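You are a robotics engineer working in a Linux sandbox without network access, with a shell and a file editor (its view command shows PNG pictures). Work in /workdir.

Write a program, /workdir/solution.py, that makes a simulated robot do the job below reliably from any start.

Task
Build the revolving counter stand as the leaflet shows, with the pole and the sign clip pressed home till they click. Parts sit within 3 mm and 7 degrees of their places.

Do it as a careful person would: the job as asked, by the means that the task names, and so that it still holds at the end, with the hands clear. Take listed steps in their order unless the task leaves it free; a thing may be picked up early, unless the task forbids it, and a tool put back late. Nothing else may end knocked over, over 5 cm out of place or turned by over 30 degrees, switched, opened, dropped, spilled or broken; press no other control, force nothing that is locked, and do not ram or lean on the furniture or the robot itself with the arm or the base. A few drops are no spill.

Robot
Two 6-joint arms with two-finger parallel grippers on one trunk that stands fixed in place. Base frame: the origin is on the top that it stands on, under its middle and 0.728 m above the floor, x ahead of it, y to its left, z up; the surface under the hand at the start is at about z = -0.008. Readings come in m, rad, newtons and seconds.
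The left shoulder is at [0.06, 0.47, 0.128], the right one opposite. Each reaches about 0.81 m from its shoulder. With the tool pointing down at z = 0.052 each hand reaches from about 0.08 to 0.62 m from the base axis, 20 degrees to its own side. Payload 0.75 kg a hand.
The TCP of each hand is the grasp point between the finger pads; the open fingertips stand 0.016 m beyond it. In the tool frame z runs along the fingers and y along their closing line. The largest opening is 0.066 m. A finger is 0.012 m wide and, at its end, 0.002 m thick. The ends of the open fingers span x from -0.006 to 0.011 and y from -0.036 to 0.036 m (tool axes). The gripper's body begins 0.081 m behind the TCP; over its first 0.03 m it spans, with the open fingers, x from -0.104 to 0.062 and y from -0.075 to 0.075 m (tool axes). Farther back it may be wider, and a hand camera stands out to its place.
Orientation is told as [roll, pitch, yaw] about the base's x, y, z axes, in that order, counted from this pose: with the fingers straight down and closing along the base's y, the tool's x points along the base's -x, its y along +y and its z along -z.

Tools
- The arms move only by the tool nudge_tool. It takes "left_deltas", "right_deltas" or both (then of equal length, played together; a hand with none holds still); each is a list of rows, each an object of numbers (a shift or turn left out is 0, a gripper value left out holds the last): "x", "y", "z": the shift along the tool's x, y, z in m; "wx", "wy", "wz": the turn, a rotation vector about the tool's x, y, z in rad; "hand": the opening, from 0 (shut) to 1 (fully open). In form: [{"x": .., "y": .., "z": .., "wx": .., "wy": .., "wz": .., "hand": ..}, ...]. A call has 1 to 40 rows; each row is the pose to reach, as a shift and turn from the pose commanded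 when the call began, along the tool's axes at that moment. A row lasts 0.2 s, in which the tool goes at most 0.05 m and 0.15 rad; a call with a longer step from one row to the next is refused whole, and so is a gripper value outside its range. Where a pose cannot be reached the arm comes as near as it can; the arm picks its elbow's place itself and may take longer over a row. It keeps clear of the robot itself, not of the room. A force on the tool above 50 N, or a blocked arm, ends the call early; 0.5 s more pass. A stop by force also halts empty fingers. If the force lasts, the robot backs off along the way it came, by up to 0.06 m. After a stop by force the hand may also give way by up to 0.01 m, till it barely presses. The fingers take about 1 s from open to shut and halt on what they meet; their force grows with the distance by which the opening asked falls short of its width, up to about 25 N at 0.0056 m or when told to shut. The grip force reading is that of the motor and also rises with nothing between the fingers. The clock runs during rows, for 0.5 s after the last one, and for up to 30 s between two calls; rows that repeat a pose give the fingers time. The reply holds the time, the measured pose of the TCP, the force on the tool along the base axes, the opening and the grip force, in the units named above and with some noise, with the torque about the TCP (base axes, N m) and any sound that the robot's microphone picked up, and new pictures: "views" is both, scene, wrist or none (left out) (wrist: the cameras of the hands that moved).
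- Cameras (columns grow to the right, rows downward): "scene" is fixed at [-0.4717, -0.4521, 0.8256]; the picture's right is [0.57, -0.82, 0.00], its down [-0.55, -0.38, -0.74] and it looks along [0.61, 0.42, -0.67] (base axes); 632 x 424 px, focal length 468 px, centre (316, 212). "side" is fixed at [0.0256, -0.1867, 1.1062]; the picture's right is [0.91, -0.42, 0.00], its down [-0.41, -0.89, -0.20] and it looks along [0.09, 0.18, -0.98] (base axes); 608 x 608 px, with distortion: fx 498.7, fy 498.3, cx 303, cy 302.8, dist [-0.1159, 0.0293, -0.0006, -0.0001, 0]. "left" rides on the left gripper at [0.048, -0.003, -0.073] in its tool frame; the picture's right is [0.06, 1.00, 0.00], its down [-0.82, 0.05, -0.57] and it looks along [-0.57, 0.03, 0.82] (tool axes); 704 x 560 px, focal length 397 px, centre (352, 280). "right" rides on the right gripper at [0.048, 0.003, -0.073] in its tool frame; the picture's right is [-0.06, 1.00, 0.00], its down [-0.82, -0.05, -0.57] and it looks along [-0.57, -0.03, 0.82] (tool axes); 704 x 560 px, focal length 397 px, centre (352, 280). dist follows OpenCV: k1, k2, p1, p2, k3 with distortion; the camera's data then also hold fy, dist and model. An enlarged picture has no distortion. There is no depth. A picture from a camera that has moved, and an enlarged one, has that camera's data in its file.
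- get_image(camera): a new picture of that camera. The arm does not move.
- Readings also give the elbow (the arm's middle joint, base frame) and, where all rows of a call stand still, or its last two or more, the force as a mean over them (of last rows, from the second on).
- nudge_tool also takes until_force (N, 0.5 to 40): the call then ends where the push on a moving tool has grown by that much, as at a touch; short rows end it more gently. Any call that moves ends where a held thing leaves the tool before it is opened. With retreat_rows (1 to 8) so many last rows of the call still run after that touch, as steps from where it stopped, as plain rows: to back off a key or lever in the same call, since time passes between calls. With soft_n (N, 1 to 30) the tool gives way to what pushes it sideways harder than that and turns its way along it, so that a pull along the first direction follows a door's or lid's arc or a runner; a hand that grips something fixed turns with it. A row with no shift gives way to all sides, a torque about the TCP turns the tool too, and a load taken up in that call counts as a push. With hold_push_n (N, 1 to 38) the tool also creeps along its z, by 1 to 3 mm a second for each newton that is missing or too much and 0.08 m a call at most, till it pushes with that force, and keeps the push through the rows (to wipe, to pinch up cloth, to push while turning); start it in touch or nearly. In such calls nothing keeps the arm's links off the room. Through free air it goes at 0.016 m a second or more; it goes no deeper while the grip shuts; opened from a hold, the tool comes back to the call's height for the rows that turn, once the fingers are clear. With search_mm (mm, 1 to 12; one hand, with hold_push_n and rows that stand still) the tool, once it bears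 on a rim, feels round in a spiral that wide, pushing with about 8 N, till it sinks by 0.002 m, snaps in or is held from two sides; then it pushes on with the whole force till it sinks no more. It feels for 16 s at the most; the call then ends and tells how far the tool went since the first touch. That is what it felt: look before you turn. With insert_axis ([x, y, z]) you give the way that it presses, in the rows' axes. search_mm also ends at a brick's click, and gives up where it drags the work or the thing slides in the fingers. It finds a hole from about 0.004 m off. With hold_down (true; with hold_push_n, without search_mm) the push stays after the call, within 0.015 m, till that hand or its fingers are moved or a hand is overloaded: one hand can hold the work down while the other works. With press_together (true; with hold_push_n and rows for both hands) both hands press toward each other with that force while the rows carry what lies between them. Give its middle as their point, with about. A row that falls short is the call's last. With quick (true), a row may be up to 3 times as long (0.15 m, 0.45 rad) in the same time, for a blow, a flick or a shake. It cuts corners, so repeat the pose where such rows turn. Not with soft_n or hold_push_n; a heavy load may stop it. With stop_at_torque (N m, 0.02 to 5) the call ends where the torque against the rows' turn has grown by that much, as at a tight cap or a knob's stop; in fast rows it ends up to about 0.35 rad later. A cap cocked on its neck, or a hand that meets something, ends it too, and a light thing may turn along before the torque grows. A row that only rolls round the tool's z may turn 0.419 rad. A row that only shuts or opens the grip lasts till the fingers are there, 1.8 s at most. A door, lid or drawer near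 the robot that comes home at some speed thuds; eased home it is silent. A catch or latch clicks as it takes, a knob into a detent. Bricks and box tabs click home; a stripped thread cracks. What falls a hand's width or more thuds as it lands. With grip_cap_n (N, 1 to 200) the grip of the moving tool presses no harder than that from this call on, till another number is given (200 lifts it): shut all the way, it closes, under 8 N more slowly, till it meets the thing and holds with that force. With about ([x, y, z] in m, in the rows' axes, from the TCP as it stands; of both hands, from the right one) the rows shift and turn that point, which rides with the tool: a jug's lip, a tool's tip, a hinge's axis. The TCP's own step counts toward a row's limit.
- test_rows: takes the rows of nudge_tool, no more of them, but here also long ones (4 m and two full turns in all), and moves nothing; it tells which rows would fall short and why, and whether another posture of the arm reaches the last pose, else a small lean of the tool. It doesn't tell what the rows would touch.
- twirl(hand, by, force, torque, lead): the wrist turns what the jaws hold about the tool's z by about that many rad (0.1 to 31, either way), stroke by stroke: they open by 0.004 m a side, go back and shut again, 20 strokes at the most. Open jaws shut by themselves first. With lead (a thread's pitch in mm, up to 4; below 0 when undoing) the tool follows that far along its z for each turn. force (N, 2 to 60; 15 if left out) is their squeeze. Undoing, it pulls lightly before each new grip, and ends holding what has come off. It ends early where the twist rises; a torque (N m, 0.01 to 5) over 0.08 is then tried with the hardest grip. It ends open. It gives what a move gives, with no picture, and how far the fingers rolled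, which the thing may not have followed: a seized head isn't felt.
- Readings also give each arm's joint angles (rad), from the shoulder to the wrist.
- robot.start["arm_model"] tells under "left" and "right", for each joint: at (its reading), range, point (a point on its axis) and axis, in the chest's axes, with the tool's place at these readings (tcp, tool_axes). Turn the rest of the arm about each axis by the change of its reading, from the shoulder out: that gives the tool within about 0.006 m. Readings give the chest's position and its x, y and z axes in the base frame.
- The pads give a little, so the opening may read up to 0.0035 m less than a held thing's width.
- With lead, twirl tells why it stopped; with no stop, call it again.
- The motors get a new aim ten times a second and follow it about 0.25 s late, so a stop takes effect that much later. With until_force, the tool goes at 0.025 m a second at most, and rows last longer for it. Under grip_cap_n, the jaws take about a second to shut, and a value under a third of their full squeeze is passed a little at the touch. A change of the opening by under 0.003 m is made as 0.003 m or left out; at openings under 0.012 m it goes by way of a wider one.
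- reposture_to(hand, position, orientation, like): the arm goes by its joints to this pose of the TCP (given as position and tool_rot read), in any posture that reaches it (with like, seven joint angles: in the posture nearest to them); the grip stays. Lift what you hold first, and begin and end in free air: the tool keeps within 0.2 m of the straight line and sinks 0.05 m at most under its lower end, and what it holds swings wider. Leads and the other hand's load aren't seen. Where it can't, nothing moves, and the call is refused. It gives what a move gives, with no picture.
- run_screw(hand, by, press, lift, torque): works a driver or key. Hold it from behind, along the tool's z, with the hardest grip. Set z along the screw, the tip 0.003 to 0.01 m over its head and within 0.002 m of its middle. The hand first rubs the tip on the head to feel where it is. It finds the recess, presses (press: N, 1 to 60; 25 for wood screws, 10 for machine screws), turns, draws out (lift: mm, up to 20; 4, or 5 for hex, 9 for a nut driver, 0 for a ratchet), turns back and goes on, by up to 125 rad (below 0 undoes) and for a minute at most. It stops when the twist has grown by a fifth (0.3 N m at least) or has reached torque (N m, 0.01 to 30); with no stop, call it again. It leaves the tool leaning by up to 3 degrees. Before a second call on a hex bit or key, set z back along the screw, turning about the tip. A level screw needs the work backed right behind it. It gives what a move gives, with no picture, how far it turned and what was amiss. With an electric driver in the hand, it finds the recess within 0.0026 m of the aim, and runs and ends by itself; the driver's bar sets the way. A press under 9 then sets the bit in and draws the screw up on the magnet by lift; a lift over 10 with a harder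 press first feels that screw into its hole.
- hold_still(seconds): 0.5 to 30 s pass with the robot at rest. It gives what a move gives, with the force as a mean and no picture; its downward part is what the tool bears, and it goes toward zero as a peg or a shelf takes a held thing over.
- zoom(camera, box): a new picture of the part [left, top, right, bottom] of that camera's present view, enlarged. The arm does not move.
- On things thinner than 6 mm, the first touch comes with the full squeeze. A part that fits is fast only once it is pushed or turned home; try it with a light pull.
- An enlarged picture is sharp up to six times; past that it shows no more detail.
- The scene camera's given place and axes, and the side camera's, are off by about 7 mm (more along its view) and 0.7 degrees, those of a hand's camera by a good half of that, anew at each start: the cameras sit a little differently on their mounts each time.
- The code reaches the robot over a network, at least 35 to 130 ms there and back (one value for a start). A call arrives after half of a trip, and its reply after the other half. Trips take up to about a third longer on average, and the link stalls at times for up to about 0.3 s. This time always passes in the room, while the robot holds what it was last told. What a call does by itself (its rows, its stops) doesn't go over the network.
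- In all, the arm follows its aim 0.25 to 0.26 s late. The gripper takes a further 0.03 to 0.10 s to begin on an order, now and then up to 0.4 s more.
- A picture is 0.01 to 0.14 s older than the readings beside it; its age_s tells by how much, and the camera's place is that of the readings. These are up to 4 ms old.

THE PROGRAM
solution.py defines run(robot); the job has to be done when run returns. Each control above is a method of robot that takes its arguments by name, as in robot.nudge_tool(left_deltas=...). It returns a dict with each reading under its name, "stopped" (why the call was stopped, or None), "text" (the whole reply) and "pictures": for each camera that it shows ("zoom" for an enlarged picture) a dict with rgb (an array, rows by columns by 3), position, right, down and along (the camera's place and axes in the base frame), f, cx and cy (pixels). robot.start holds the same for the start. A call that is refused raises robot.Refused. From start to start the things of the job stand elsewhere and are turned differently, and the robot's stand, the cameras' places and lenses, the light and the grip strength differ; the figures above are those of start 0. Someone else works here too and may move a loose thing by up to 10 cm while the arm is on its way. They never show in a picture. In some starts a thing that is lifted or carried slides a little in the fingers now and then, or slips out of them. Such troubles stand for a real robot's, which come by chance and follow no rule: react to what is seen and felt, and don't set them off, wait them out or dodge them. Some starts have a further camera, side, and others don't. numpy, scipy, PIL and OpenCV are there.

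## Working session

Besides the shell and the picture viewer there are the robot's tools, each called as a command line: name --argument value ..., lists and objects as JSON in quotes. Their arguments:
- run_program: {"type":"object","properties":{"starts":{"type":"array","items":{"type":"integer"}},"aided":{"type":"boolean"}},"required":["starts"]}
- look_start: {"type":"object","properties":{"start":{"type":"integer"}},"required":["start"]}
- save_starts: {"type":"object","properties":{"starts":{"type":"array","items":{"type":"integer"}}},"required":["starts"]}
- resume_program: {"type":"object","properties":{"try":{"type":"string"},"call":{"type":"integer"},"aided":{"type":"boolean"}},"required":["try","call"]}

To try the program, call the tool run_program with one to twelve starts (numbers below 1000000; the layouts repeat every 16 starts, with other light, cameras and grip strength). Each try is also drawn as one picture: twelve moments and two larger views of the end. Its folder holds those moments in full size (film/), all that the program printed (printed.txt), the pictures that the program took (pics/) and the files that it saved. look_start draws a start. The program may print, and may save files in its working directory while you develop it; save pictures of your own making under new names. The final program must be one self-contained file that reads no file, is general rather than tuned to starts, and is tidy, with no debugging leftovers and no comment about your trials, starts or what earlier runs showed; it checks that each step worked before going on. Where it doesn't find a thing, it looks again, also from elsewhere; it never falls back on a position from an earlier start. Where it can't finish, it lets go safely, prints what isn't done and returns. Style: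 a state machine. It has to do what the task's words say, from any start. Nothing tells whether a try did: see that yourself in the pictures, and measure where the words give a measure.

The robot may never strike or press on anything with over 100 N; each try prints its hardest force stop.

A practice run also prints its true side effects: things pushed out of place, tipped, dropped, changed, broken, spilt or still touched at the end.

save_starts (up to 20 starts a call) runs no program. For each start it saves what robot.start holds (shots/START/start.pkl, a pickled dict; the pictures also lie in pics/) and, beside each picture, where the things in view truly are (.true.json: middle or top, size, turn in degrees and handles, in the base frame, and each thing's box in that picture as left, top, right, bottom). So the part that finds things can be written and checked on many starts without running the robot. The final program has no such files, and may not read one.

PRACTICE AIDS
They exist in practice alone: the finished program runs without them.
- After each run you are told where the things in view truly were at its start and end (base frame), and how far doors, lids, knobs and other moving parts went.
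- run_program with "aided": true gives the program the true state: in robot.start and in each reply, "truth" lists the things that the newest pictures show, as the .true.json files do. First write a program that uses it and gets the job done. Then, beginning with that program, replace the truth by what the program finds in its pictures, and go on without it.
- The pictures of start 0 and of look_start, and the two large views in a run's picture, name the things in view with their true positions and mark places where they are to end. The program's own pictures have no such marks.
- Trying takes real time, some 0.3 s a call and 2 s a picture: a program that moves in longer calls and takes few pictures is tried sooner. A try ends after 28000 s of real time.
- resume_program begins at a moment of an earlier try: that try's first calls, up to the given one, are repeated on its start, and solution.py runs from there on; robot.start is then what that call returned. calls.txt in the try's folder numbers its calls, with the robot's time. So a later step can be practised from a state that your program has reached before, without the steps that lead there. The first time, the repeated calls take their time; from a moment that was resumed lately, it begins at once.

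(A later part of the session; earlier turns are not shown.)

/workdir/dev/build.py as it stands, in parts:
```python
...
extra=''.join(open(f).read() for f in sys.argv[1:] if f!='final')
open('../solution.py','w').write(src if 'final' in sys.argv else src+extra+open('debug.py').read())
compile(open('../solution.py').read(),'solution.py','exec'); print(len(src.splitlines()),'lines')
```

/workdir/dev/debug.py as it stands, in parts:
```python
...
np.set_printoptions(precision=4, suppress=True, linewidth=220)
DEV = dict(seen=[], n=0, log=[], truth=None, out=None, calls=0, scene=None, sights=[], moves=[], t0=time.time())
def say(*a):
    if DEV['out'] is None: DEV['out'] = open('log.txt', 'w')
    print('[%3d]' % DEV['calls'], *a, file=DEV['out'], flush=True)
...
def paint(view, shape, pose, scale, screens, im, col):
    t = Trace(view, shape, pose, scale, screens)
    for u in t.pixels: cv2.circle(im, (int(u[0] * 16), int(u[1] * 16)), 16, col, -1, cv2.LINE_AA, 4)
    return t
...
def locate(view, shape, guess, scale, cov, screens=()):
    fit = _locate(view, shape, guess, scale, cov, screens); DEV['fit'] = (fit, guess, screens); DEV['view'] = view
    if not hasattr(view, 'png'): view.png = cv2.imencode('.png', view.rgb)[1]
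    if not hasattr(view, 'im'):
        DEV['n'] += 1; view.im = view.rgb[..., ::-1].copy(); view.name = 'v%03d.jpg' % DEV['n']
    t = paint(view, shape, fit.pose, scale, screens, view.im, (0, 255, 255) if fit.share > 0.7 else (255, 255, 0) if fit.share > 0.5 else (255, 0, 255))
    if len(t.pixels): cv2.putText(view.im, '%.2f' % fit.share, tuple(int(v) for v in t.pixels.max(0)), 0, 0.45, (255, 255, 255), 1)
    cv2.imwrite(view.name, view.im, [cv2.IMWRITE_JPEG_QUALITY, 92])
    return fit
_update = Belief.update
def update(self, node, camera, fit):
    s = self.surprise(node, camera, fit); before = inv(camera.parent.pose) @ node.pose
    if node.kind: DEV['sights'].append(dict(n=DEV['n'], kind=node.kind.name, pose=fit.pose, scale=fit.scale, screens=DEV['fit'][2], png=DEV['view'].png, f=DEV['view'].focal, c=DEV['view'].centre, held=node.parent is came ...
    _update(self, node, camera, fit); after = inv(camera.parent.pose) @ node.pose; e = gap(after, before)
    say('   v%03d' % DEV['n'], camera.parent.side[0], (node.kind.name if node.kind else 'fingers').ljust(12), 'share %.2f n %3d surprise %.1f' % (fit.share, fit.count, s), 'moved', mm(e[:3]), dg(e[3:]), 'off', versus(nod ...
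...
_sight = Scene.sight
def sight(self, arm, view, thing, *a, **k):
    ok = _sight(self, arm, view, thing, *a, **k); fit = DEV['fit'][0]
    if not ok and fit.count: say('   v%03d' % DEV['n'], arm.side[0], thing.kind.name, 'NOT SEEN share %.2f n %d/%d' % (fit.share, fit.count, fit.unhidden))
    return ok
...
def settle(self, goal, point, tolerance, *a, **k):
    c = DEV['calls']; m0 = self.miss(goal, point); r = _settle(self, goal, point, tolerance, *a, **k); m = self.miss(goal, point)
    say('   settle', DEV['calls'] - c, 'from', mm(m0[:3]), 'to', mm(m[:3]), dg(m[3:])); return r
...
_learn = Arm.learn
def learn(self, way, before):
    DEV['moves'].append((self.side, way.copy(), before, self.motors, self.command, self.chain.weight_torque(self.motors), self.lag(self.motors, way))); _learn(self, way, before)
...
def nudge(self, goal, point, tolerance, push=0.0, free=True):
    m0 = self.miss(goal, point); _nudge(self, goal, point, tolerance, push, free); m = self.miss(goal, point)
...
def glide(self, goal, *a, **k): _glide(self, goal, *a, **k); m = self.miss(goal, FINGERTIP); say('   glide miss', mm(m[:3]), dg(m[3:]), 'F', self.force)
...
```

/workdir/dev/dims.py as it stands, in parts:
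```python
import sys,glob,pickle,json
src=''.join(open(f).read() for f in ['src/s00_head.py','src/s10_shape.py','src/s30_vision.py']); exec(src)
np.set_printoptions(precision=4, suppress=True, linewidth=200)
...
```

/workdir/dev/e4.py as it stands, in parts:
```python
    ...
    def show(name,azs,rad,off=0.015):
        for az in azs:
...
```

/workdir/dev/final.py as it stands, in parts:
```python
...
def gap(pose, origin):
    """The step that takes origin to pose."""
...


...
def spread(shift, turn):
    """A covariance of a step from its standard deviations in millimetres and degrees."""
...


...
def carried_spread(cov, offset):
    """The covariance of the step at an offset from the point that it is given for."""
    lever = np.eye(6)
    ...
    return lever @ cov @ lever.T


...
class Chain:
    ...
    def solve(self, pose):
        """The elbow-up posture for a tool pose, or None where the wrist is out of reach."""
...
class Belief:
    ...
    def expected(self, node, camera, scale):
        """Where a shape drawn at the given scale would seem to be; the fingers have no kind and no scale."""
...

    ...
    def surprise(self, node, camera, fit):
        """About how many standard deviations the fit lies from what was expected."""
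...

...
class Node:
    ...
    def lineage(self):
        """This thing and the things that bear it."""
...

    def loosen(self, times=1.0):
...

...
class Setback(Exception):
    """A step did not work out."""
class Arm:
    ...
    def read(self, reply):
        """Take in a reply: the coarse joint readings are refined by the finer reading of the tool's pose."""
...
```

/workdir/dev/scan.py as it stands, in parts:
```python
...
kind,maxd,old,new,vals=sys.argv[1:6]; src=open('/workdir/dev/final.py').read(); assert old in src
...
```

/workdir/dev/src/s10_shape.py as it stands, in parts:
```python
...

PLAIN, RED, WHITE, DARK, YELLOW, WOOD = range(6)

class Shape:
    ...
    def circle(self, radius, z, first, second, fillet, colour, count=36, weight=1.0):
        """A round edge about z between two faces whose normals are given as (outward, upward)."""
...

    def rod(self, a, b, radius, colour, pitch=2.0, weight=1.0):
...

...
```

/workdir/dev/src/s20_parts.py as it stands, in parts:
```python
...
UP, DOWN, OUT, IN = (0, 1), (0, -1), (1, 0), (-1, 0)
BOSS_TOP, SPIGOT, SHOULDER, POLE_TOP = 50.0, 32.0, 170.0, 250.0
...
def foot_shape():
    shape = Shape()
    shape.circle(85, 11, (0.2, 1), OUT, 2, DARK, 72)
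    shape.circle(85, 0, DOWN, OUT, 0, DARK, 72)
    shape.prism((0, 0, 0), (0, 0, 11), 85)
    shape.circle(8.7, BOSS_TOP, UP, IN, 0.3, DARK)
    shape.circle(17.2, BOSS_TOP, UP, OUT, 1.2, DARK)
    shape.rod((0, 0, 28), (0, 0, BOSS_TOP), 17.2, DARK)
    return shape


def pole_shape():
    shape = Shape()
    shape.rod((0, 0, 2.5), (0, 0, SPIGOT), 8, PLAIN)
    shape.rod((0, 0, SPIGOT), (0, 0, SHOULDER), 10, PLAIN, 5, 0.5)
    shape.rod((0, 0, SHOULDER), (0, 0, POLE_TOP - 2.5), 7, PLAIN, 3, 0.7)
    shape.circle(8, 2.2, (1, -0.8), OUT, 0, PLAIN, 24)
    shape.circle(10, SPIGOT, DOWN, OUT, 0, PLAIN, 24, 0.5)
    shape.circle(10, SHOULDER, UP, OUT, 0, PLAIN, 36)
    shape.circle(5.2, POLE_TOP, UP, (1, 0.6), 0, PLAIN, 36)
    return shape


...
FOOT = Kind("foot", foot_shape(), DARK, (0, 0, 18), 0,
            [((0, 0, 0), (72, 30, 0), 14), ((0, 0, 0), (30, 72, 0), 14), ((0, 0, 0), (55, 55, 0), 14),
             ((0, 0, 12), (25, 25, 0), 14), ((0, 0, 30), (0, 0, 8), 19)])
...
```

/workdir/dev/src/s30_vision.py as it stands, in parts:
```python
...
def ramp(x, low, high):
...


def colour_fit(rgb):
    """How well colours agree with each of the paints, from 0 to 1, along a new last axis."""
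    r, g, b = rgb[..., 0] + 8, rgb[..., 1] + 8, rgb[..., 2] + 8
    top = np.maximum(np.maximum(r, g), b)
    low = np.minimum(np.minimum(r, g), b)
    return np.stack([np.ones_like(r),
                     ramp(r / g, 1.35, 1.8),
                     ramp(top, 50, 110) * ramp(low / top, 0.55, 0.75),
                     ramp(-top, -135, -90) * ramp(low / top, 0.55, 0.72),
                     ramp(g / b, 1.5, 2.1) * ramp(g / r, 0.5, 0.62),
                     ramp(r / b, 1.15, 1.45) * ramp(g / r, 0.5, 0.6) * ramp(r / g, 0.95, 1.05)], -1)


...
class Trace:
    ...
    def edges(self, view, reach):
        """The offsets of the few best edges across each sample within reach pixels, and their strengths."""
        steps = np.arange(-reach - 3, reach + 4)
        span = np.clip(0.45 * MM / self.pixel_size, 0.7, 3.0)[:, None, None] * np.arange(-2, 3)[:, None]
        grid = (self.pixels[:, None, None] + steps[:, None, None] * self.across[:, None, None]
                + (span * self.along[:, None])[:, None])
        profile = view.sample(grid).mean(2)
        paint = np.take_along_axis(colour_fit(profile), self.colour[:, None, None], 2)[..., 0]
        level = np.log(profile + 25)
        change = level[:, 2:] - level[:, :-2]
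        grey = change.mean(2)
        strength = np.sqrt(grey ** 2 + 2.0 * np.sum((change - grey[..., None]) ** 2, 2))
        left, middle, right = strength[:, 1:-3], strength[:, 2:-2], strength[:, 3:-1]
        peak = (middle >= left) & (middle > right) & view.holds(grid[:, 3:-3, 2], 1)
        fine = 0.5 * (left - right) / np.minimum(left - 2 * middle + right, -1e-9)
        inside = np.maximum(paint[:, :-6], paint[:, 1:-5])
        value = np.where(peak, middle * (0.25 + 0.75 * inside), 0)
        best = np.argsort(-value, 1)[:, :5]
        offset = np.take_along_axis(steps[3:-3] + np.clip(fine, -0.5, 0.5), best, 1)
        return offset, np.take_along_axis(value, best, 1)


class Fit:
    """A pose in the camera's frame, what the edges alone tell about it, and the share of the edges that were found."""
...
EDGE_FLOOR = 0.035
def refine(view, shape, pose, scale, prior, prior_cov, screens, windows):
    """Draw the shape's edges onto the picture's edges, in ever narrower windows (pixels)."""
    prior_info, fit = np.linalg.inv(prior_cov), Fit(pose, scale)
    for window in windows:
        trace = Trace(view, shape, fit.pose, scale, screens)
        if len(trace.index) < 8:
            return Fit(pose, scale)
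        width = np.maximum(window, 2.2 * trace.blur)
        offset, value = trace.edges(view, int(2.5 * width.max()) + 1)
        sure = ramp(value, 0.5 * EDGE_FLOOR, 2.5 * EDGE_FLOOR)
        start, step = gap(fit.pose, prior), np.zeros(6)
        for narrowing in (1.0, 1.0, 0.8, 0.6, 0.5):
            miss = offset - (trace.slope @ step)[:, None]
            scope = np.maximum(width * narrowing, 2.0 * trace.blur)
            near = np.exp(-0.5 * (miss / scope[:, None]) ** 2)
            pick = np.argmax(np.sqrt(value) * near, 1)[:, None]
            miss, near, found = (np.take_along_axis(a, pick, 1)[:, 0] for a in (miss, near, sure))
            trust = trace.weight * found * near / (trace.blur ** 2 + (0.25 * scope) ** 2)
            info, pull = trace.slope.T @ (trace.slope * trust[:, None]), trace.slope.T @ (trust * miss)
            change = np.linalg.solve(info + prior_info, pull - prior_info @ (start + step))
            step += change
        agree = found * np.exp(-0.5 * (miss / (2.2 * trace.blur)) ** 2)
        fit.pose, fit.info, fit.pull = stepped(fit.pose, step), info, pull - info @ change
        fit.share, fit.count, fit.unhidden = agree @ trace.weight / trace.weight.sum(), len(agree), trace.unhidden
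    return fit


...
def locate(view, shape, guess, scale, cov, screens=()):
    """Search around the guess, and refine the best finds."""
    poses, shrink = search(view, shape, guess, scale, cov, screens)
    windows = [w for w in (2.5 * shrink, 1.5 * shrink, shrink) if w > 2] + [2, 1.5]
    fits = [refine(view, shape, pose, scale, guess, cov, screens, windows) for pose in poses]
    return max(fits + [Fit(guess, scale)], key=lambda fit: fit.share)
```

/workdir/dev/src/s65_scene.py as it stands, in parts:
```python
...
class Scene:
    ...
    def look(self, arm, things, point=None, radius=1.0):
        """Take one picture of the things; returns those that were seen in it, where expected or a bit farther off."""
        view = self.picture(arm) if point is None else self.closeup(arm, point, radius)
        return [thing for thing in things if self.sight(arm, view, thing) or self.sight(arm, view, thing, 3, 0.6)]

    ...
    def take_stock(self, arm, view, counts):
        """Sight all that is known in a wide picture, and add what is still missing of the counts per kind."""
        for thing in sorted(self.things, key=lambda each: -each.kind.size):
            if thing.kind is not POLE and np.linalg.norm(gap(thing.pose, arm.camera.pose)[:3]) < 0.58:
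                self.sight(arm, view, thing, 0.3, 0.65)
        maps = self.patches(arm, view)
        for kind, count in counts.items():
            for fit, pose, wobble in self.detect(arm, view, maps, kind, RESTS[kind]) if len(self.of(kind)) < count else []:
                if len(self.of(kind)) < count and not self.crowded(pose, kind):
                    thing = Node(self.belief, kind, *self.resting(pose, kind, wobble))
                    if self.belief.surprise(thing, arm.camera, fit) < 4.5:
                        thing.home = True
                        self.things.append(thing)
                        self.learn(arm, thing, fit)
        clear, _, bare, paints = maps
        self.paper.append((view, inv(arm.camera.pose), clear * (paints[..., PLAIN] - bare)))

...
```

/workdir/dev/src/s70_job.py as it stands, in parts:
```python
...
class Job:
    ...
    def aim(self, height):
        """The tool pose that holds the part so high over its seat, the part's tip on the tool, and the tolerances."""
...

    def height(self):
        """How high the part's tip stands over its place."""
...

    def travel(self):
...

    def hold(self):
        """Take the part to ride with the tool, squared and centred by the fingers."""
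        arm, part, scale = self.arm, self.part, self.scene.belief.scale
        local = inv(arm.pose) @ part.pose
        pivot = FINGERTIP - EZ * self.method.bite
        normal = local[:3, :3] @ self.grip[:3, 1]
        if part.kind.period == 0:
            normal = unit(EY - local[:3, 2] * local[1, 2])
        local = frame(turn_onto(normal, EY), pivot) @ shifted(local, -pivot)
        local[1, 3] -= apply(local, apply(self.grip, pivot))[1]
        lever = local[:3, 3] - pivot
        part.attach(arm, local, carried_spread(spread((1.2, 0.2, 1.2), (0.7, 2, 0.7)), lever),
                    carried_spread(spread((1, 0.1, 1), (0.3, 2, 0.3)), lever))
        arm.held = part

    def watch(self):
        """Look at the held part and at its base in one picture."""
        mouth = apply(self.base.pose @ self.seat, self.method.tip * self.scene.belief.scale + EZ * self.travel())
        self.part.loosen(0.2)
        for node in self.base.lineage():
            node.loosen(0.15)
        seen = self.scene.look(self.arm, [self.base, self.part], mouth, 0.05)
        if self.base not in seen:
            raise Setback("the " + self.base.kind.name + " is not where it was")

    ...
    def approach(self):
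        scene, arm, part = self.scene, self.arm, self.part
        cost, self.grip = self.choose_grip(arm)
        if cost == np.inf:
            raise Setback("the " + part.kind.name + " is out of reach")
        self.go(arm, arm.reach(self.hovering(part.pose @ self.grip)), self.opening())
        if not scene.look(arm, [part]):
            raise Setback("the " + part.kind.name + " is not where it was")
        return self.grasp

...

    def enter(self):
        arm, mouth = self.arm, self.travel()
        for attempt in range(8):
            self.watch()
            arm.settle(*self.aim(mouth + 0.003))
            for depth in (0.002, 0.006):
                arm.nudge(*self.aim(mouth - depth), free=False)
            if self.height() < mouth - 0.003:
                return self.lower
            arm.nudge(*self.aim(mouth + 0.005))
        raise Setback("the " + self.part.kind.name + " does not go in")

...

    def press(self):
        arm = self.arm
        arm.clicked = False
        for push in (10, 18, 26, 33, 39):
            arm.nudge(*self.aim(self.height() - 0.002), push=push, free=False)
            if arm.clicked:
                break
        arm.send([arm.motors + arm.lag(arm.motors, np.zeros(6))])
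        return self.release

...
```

View /workdir/dev/m.png

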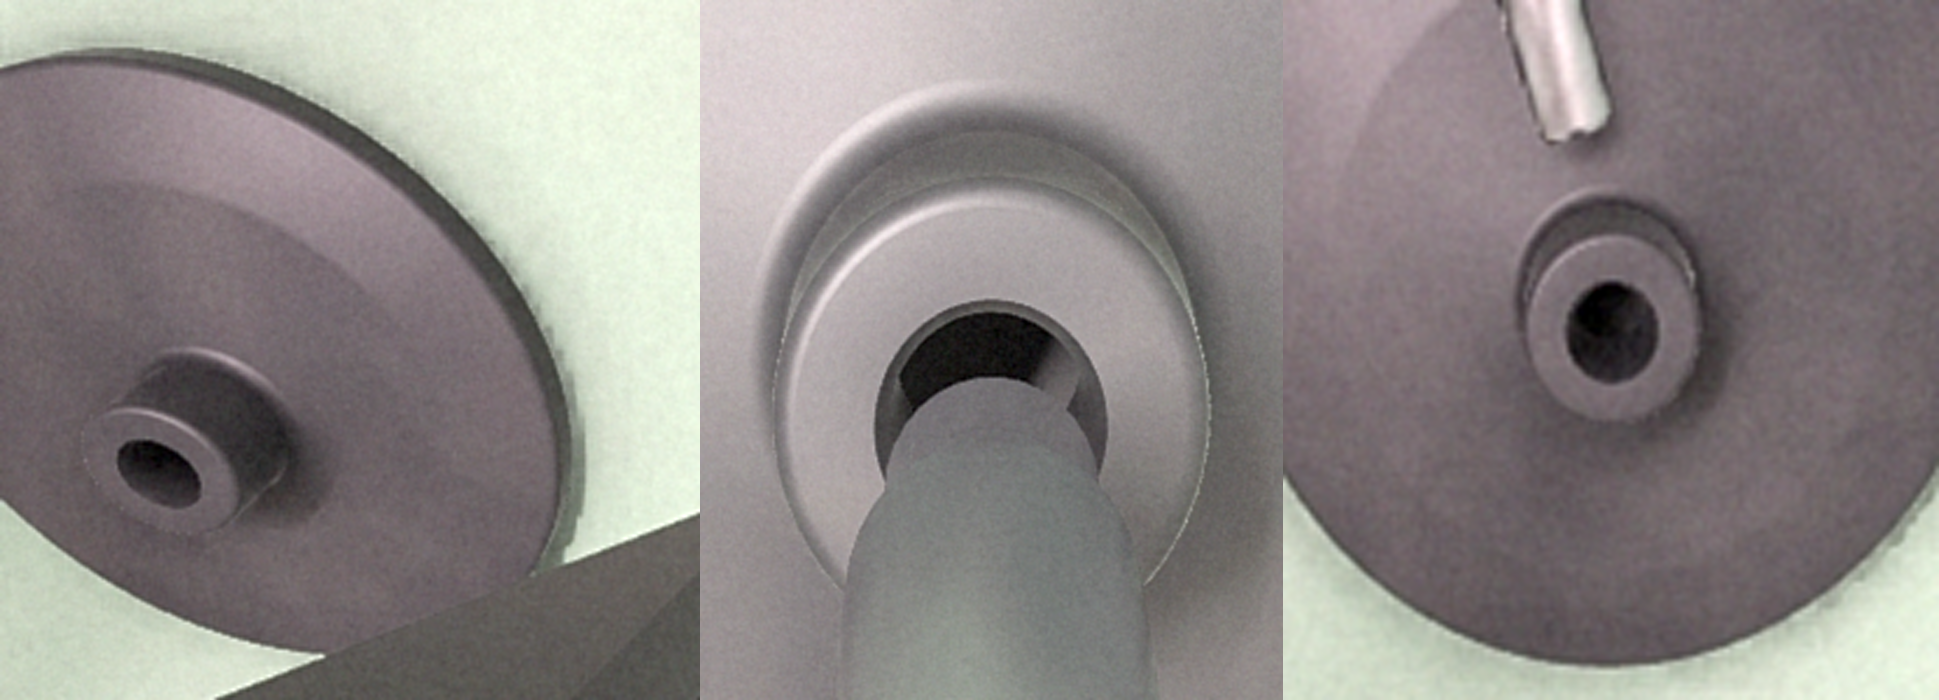

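```bash
cd /workdir/dev; python3 - <<'E'
s=open('src/s20_parts.py').read()
s=s.replace('''    shape.circle(8.7, BOSS_TOP, UP, IN, 0.3, DARK)
    shape.circle(17.2, BOSS_TOP, UP, OUT, 1.2, DARK)
    shape.rod((0, 0, 28), (0, 0, BOSS_TOP), 17.2, DARK)
''','''    shape.circle(9.1, BOSS_TOP, UP, IN, 0, PLAIN, 48)
    shape.circle(17.2, BOSS_TOP, UP, OUT, 1.2, PLAIN, 36, 0.6)
    shape.circle(17.3, 28, OUT, (0.3, 1), 0, PLAIN, 36, 0.4)
    shape.rod((0, 0, 28), (0, 0, BOSS_TOP), 17.2, PLAIN)
''')
s=s.replace('''    shape.circle(8, 2.2, (1, -0.8), OUT, 0, PLAIN, 24)
    shape.circle(10, SPIGOT, DOWN, OUT, 0, PLAIN, 24, 0.5)''','''    shape.circle(8, 2.2, (1, -0.8), OUT, 0, METAL, 36)
    shape.circle(10, SPIGOT, DOWN, OUT, 0, METAL, 36, 0.5)''').replace("shape.rod((0, 0, 2.5), (0, 0, SPIGOT), 8, PLAIN)","shape.rod((0, 0, 2.5), (0, 0, SPIGOT), 8, METAL)")
open('src/s20_parts.py','w').write(s)
s=open('src/s10_shape.py').read()
s=s.replace("PLAIN, RED, WHITE, DARK, YELLOW, WOOD = range(6)","PLAIN, RED, WHITE, DARK, YELLOW, WOOD, METAL = range(7)")
open('src/s10_shape.py','w').write(s)
s=open('src/s30_vision.py').read()
s=s.replace("ramp(-top, -135, -90) * ramp(low / top, 0.55, 0.72),","ramp(-top, -170, -115) * ramp(low / top, 0.5, 0.7),")
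s=s.replace("ramp(r / g, 0.95, 1.05)], -1)","ramp(r / g, 0.95, 1.05),\n                     ramp(top, 45, 75)], -1)")
s=s.replace('''        """The offsets of the few best edges across each sample within reach pixels, and their strengths."""''','''        """The offsets of the few best edges across each sample within reach pixels, their strengths and merits."""''')
s=s.replace('''        return offset, np.take_along_axis(value, best, 1)''','''        sure = peak * ramp(middle, 0.5 * EDGE_FLOOR, 2.5 * EDGE_FLOOR) * (0.4 + 0.6 * ramp(inside, 0, 0.6))
        return offset, np.take_along_axis(value, best, 1), np.take_along_axis(sure, best, 1)''')
s=s.replace('''        offset, value = trace.edges(view, int(2.5 * width.max()) + 1)
        sure = ramp(value, 0.5 * EDGE_FLOOR, 2.5 * EDGE_FLOOR)
''','''        offset, value, sure = trace.edges(view, int(2.5 * width.max()) + 1)
''')
s=s.replace('''    fits = [refine(view, shape, pose, scale, guess, cov, screens, windows) for pose in poses]
    return max(fits + [Fit(guess, scale)], key=lambda fit: fit.share)''','''    fits = [refine(view, shape, pose, scale, guess, cov, screens, windows) for pose in poses + [guess]]
    return max(fits, key=lambda fit: fit.share - 0.004 * gap(fit.pose, guess) @ np.linalg.solve(cov, gap(fit.pose, guess)))''')
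open('src/s30_vision.py','w').write(s)
s=open('src/s65_scene.py').read()
a=s.index('    def sight(self'); b=s.index('    def learn')
s=s[:a]+'''    def sight(self, arm, view, thing, stirs=(0, 1, 3), least=0.5):
        """Fit a thing where it is expected, or so many times its slack from there if that fits clearly better."""
        belief, scale = self.belief, self.belief.scale
        guess, slope = belief.expected(thing, arm.camera, scale)
        cov = slope @ belief.cov @ slope.T + spread(0.3, 0.2)
        slack = sum(slope[:, node.slot] @ node.slack @ slope[:, node.slot].T for node in thing.lineage())
        screens, best, stirred = self.screens(arm, guess, thing.kind, thing), None, 0
        for stir in stirs:
            fit = locate(view, thing.kind.shape, guess, scale, cov + slack * stir ** 2, screens)
            if fit.count >= 20 and fit.share > (best.share + 0.07 if best else least + 0.03 * stir):
                best, stirred = fit, stir
            if best and best.share > 0.83:
                break
        if not best:
            return False
        if belief.surprise(thing, arm.camera, best) > 3:
            before = belief.cov.copy()
            for node in thing.lineage():
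                node.loosen(max(stirred, stirs[-1] / 3))
            if belief.surprise(thing, arm.camera, best) > 4.5:
                belief.cov = before
                return False
        self.learn(arm, thing, best)
        return True

'''+s[b:]
s=s.replace("return [thing for thing in things if self.sight(arm, view, thing) or self.sight(arm, view, thing, 3, 0.6)]","return [thing for thing in things if self.sight(arm, view, thing)]")
s=s.replace("returns those that were seen in it, where expected or a bit farther off.","returns those that were seen in it.")
s=s.replace("self.sight(arm, view, thing, 0.3, 0.65)","self.sight(arm, view, thing, (0.5,), 0.62)")
open('src/s65_scene.py','w').write(s)
s=open('debug.py').read()
s=s.replace("    if not hasattr(view, 'im'):\n        DEV['n'] += 1; view.im = view.rgb[..., ::-1].copy(); view.name = 'v%03d.jpg' % DEV['n']\n    t = paint(","    if not hasattr(view, 'im'):\n        DEV['n'] += 1; view.im = view.rgb[..., ::-1].copy(); view.name = 'v%03d.jpg' % DEV['n']\n    fit.shape, fit.screens, fit.view = shape, screens, view; DEV['fits'].append(fit)\n    return fit\ndef show(fit):\n    view, shape, scale, screens = fit.view, fit.shape, fit.scale, fit.screens\n    t = paint(")
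s=s.replace("    cv2.imwrite(view.name, view.im, [cv2.IMWRITE_JPEG_QUALITY, 92])\n    return fit","    cv2.imwrite(view.name, view.im, [cv2.IMWRITE_JPEG_QUALITY, 92])")
s=s.replace("DEV = dict(seen=[],","DEV = dict(fits=[], seen=[],")
s=s.replace("    s = self.surprise(node, camera, fit); before","    show(fit); s = self.surprise(node, camera, fit); before").replace("screens=DEV['fit'][2], png=DEV['view'].png, f=DEV['view'].focal, c=DEV['view'].centre","screens=fit.screens, png=fit.view.png, f=fit.view.focal, c=fit.view.centre")
s=s.replace("""    ok = _sight(self, arm, view, thing, *a, **k); fit = DEV['fit'][0]
    if not ok and fit.count: say(""","""    DEV['fits'] = []; ok = _sight(self, arm, view, thing, *a, **k); fit = max(DEV['fits'], key=lambda f: f.share)
    if len(DEV['fits']) > 1 and np.ptp([f.share for f in DEV['fits']]) > 0.05: say('      shares', [round(float(f.share), 2) for f in DEV['fits']])
    if not ok: show(fit)
    if not ok and fit.count: say(""")
open('debug.py','w').write(s)

s=open('src/s70_job.py').read()
s=s.replace("carried_spread(spread((1.2, 0.2, 1.2), (0.7, 2, 0.7)), lever)","carried_spread(spread((0.7, 0.2, 0.7), (0.4, 0.6, 0.5)), lever)")
s=s.replace("self.part.loosen(0.2)","self.part.loosen(0.1)").replace("[self.base, self.part], mouth, 0.05)","[self.base, self.part], mouth, 0.095 if self.base.kind is FOOT else 0.05)")
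s=s.replace('''        if not scene.look(arm, [part]):
            raise Setback("the " + part.kind.name + " is not where it was")''','''        if part not in scene.look(arm, part.lineage()[::-1]):
            raise Setback("the " + part.kind.name + " is not where it was")''')
a=s.index('    def enter(self)'); b=s.index('    def press(self)')
s=s[:a]+'''    def descend(self, height):
        """Lower the part in small steps that press lightly at most; tells whether it got down to the height."""
        stalls = 0
        while self.height() > height and stalls < 2:
            before = self.height()
            self.arm.nudge(*self.aim(before - 0.004), free=False)
            stalls = stalls + 1 if before - self.height() < 0.0012 else 0
        return self.height() <= height

    def enter(self):
        arm, mouth = self.arm, self.travel()
        for attempt in range(8):
            self.watch()
            arm.settle(*self.aim(mouth + 0.003))
            if self.descend(mouth - min(0.01, 0.5 * mouth)):
                return self.lower
            arm.nudge(*self.aim(mouth + 0.005))
        raise Setback("the " + self.part.kind.name + " does not go in")

    def lower(self):
        while self.height() > 0.025:
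            before = self.height()
            self.arm.glide(self.aim(before - 0.014)[0], 0.005, free=False)
            if before - self.height() < 0.007:
                break
        self.descend(-0.003)
        return self.press if self.method.clicks else self.release

'''+s[b:]
open('src/s70_job.py','w').write(s)
E
python3 build.py; python3 replay.py 014 >/dev/null;  grep -A14 "== carry pole" rp/014/log.txt | cut -c1-150; F="rp/014 rp/013"; python3 scan.py foot 1 "circle(9.1, BOSS" "circle({}, BOSS" 8.5,8.8,9.0,9.2,9.4 $F;  python3 scan.py foot 1 "circle(17.3, 28," "circle(17.3, {}," 22,24,26,28,30,32 $F; python3 scan.py foot 1 "SHOULDER, POLE_TOP = 50.0" "SHOULDER, POLE_TOP = {}" 48,49,50,51,52 $F
```

```text
1721 lines
[ 34] == carry pole
[ 36]    v016 l foot         share 0.67 n 110 surprise 1.0 moved [ 0.1 -0.1 -1.3] [ 0.1 -0.1 -0. ] off [ 0.4  2.2 -0.7] s 0.9347
[ 36]    v016 l pole         share 0.64 n  72 surprise 0.3 moved [-0.2  0.  -0. ] [-0.  -0.1  0. ] off [ 0.6  1.1 -2.2] s 0.9348
[ 37]    glide miss [ 5.3 -7.5 -5.9] [0.9 0.9 0.4] F [  5.7 -18.4   5.2]
[ 37] == enter pole
[ 38]    v017 l foot         share 0.76 n  92 surprise 0.9 moved [-0.2 -0.2 -0.5] [ 0.1 -0.1 -0. ] off [ 0.5  2.4 -0.7] s 0.9346
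[ 38]       shares [0.76, 0.7, 0.69]
[ 38]    v017 l pole         share 0.61 n  76 surprise 0.2 moved [-0.1  0.   0. ] [-0. -0.  0.] off [ 1.1  1.1 -2. ] s 0.9346
[ 46]    settle 8 from [  2.6  -4.8 -10.5] to [ 3.4 -7.   7.7] [ 1.7  1.3 -0.8]
[ 47]    nudge push 0.0 from [ 3.4 -7.  -4. ] to [ 3.5 -7.  -4. ] [ 1.7  1.3 -0.8] h 25.3 F [ 0.3  3.7 27.4]
[ 48]    nudge push 0.0 from [ 3.5 -7.  -4. ] to [ 3.5 -7.7 -3.9] [ 1.6  1.3 -1.5] h 25.2 F [-2.2  9.7 29.4]
[ 49] Traceback (most recent call last):
  File "solution.py", line 1842, in run
    try: _run(Spy(robot))
         ~~~~^^^^^^^^^^^^
21 sightings
8.5 0.858 [0.84 0.84 0.93 0.85 0.87 0.88 0.87 0.87 0.89 0.74 0.77 0.84 0.84 0.83]
8.8 0.853 [0.83 0.83 0.93 0.83 0.86 0.88 0.87 0.87 0.9  0.74 0.76 0.83 0.82 0.83]
9.0 0.841 [0.82 0.82 0.93 0.82 0.86 0.87 0.86 0.86 0.89 0.68 0.73 0.82 0.81 0.83]
9.2 0.823 [0.8  0.8  0.93 0.8  0.84 0.85 0.85 0.84 0.87 0.63 0.69 0.8  0.79 0.83]
9.4 0.805 [0.79 0.79 0.93 0.79 0.82 0.83 0.83 0.81 0.84 0.6  0.67 0.78 0.78 0.83]
21 sightings
22 0.836 [0.82 0.81 0.93 0.81 0.86 0.87 0.86 0.85 0.89 0.66 0.72 0.81 0.81 0.81]
24 0.833 [0.81 0.81 0.93 0.81 0.85 0.86 0.86 0.85 0.88 0.66 0.73 0.81 0.8  0.82]
26 0.832 [0.81 0.81 0.93 0.81 0.85 0.86 0.86 0.85 0.88 0.66 0.72 0.81 0.8  0.84]
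28 0.832 [0.81 0.81 0.93 0.81 0.85 0.86 0.86 0.85 0.89 0.65 0.71 0.81 0.8  0.83]
30 0.833 [0.81 0.81 0.93 0.81 0.85 0.86 0.86 0.85 0.89 0.65 0.71 0.81 0.8  0.82]
32 0.833 [0.81 0.81 0.93 0.81 0.85 0.87 0.86 0.85 0.89 0.64 0.71 0.81 0.8  0.83]
21 sightings
48 0.844 [0.83 0.83 0.93 0.83 0.88 0.89 0.86 0.87 0.9  0.65 0.68 0.83 0.82 0.82]
49 0.840 [0.83 0.82 0.93 0.82 0.86 0.88 0.86 0.86 0.89 0.65 0.7  0.82 0.81 0.82]
50 0.832 [0.81 0.81 0.93 0.81 0.85 0.86 0.86 0.85 0.89 0.65 0.71 0.81 0.8  0.83]
51 0.822 [0.79 0.79 0.93 0.79 0.83 0.85 0.86 0.83 0.88 0.65 0.72 0.79 0.79 0.82]
52 0.807 [0.76 0.77 0.93 0.77 0.81 0.83 0.85 0.82 0.87 0.65 0.71 0.76 0.77 0.81]
```

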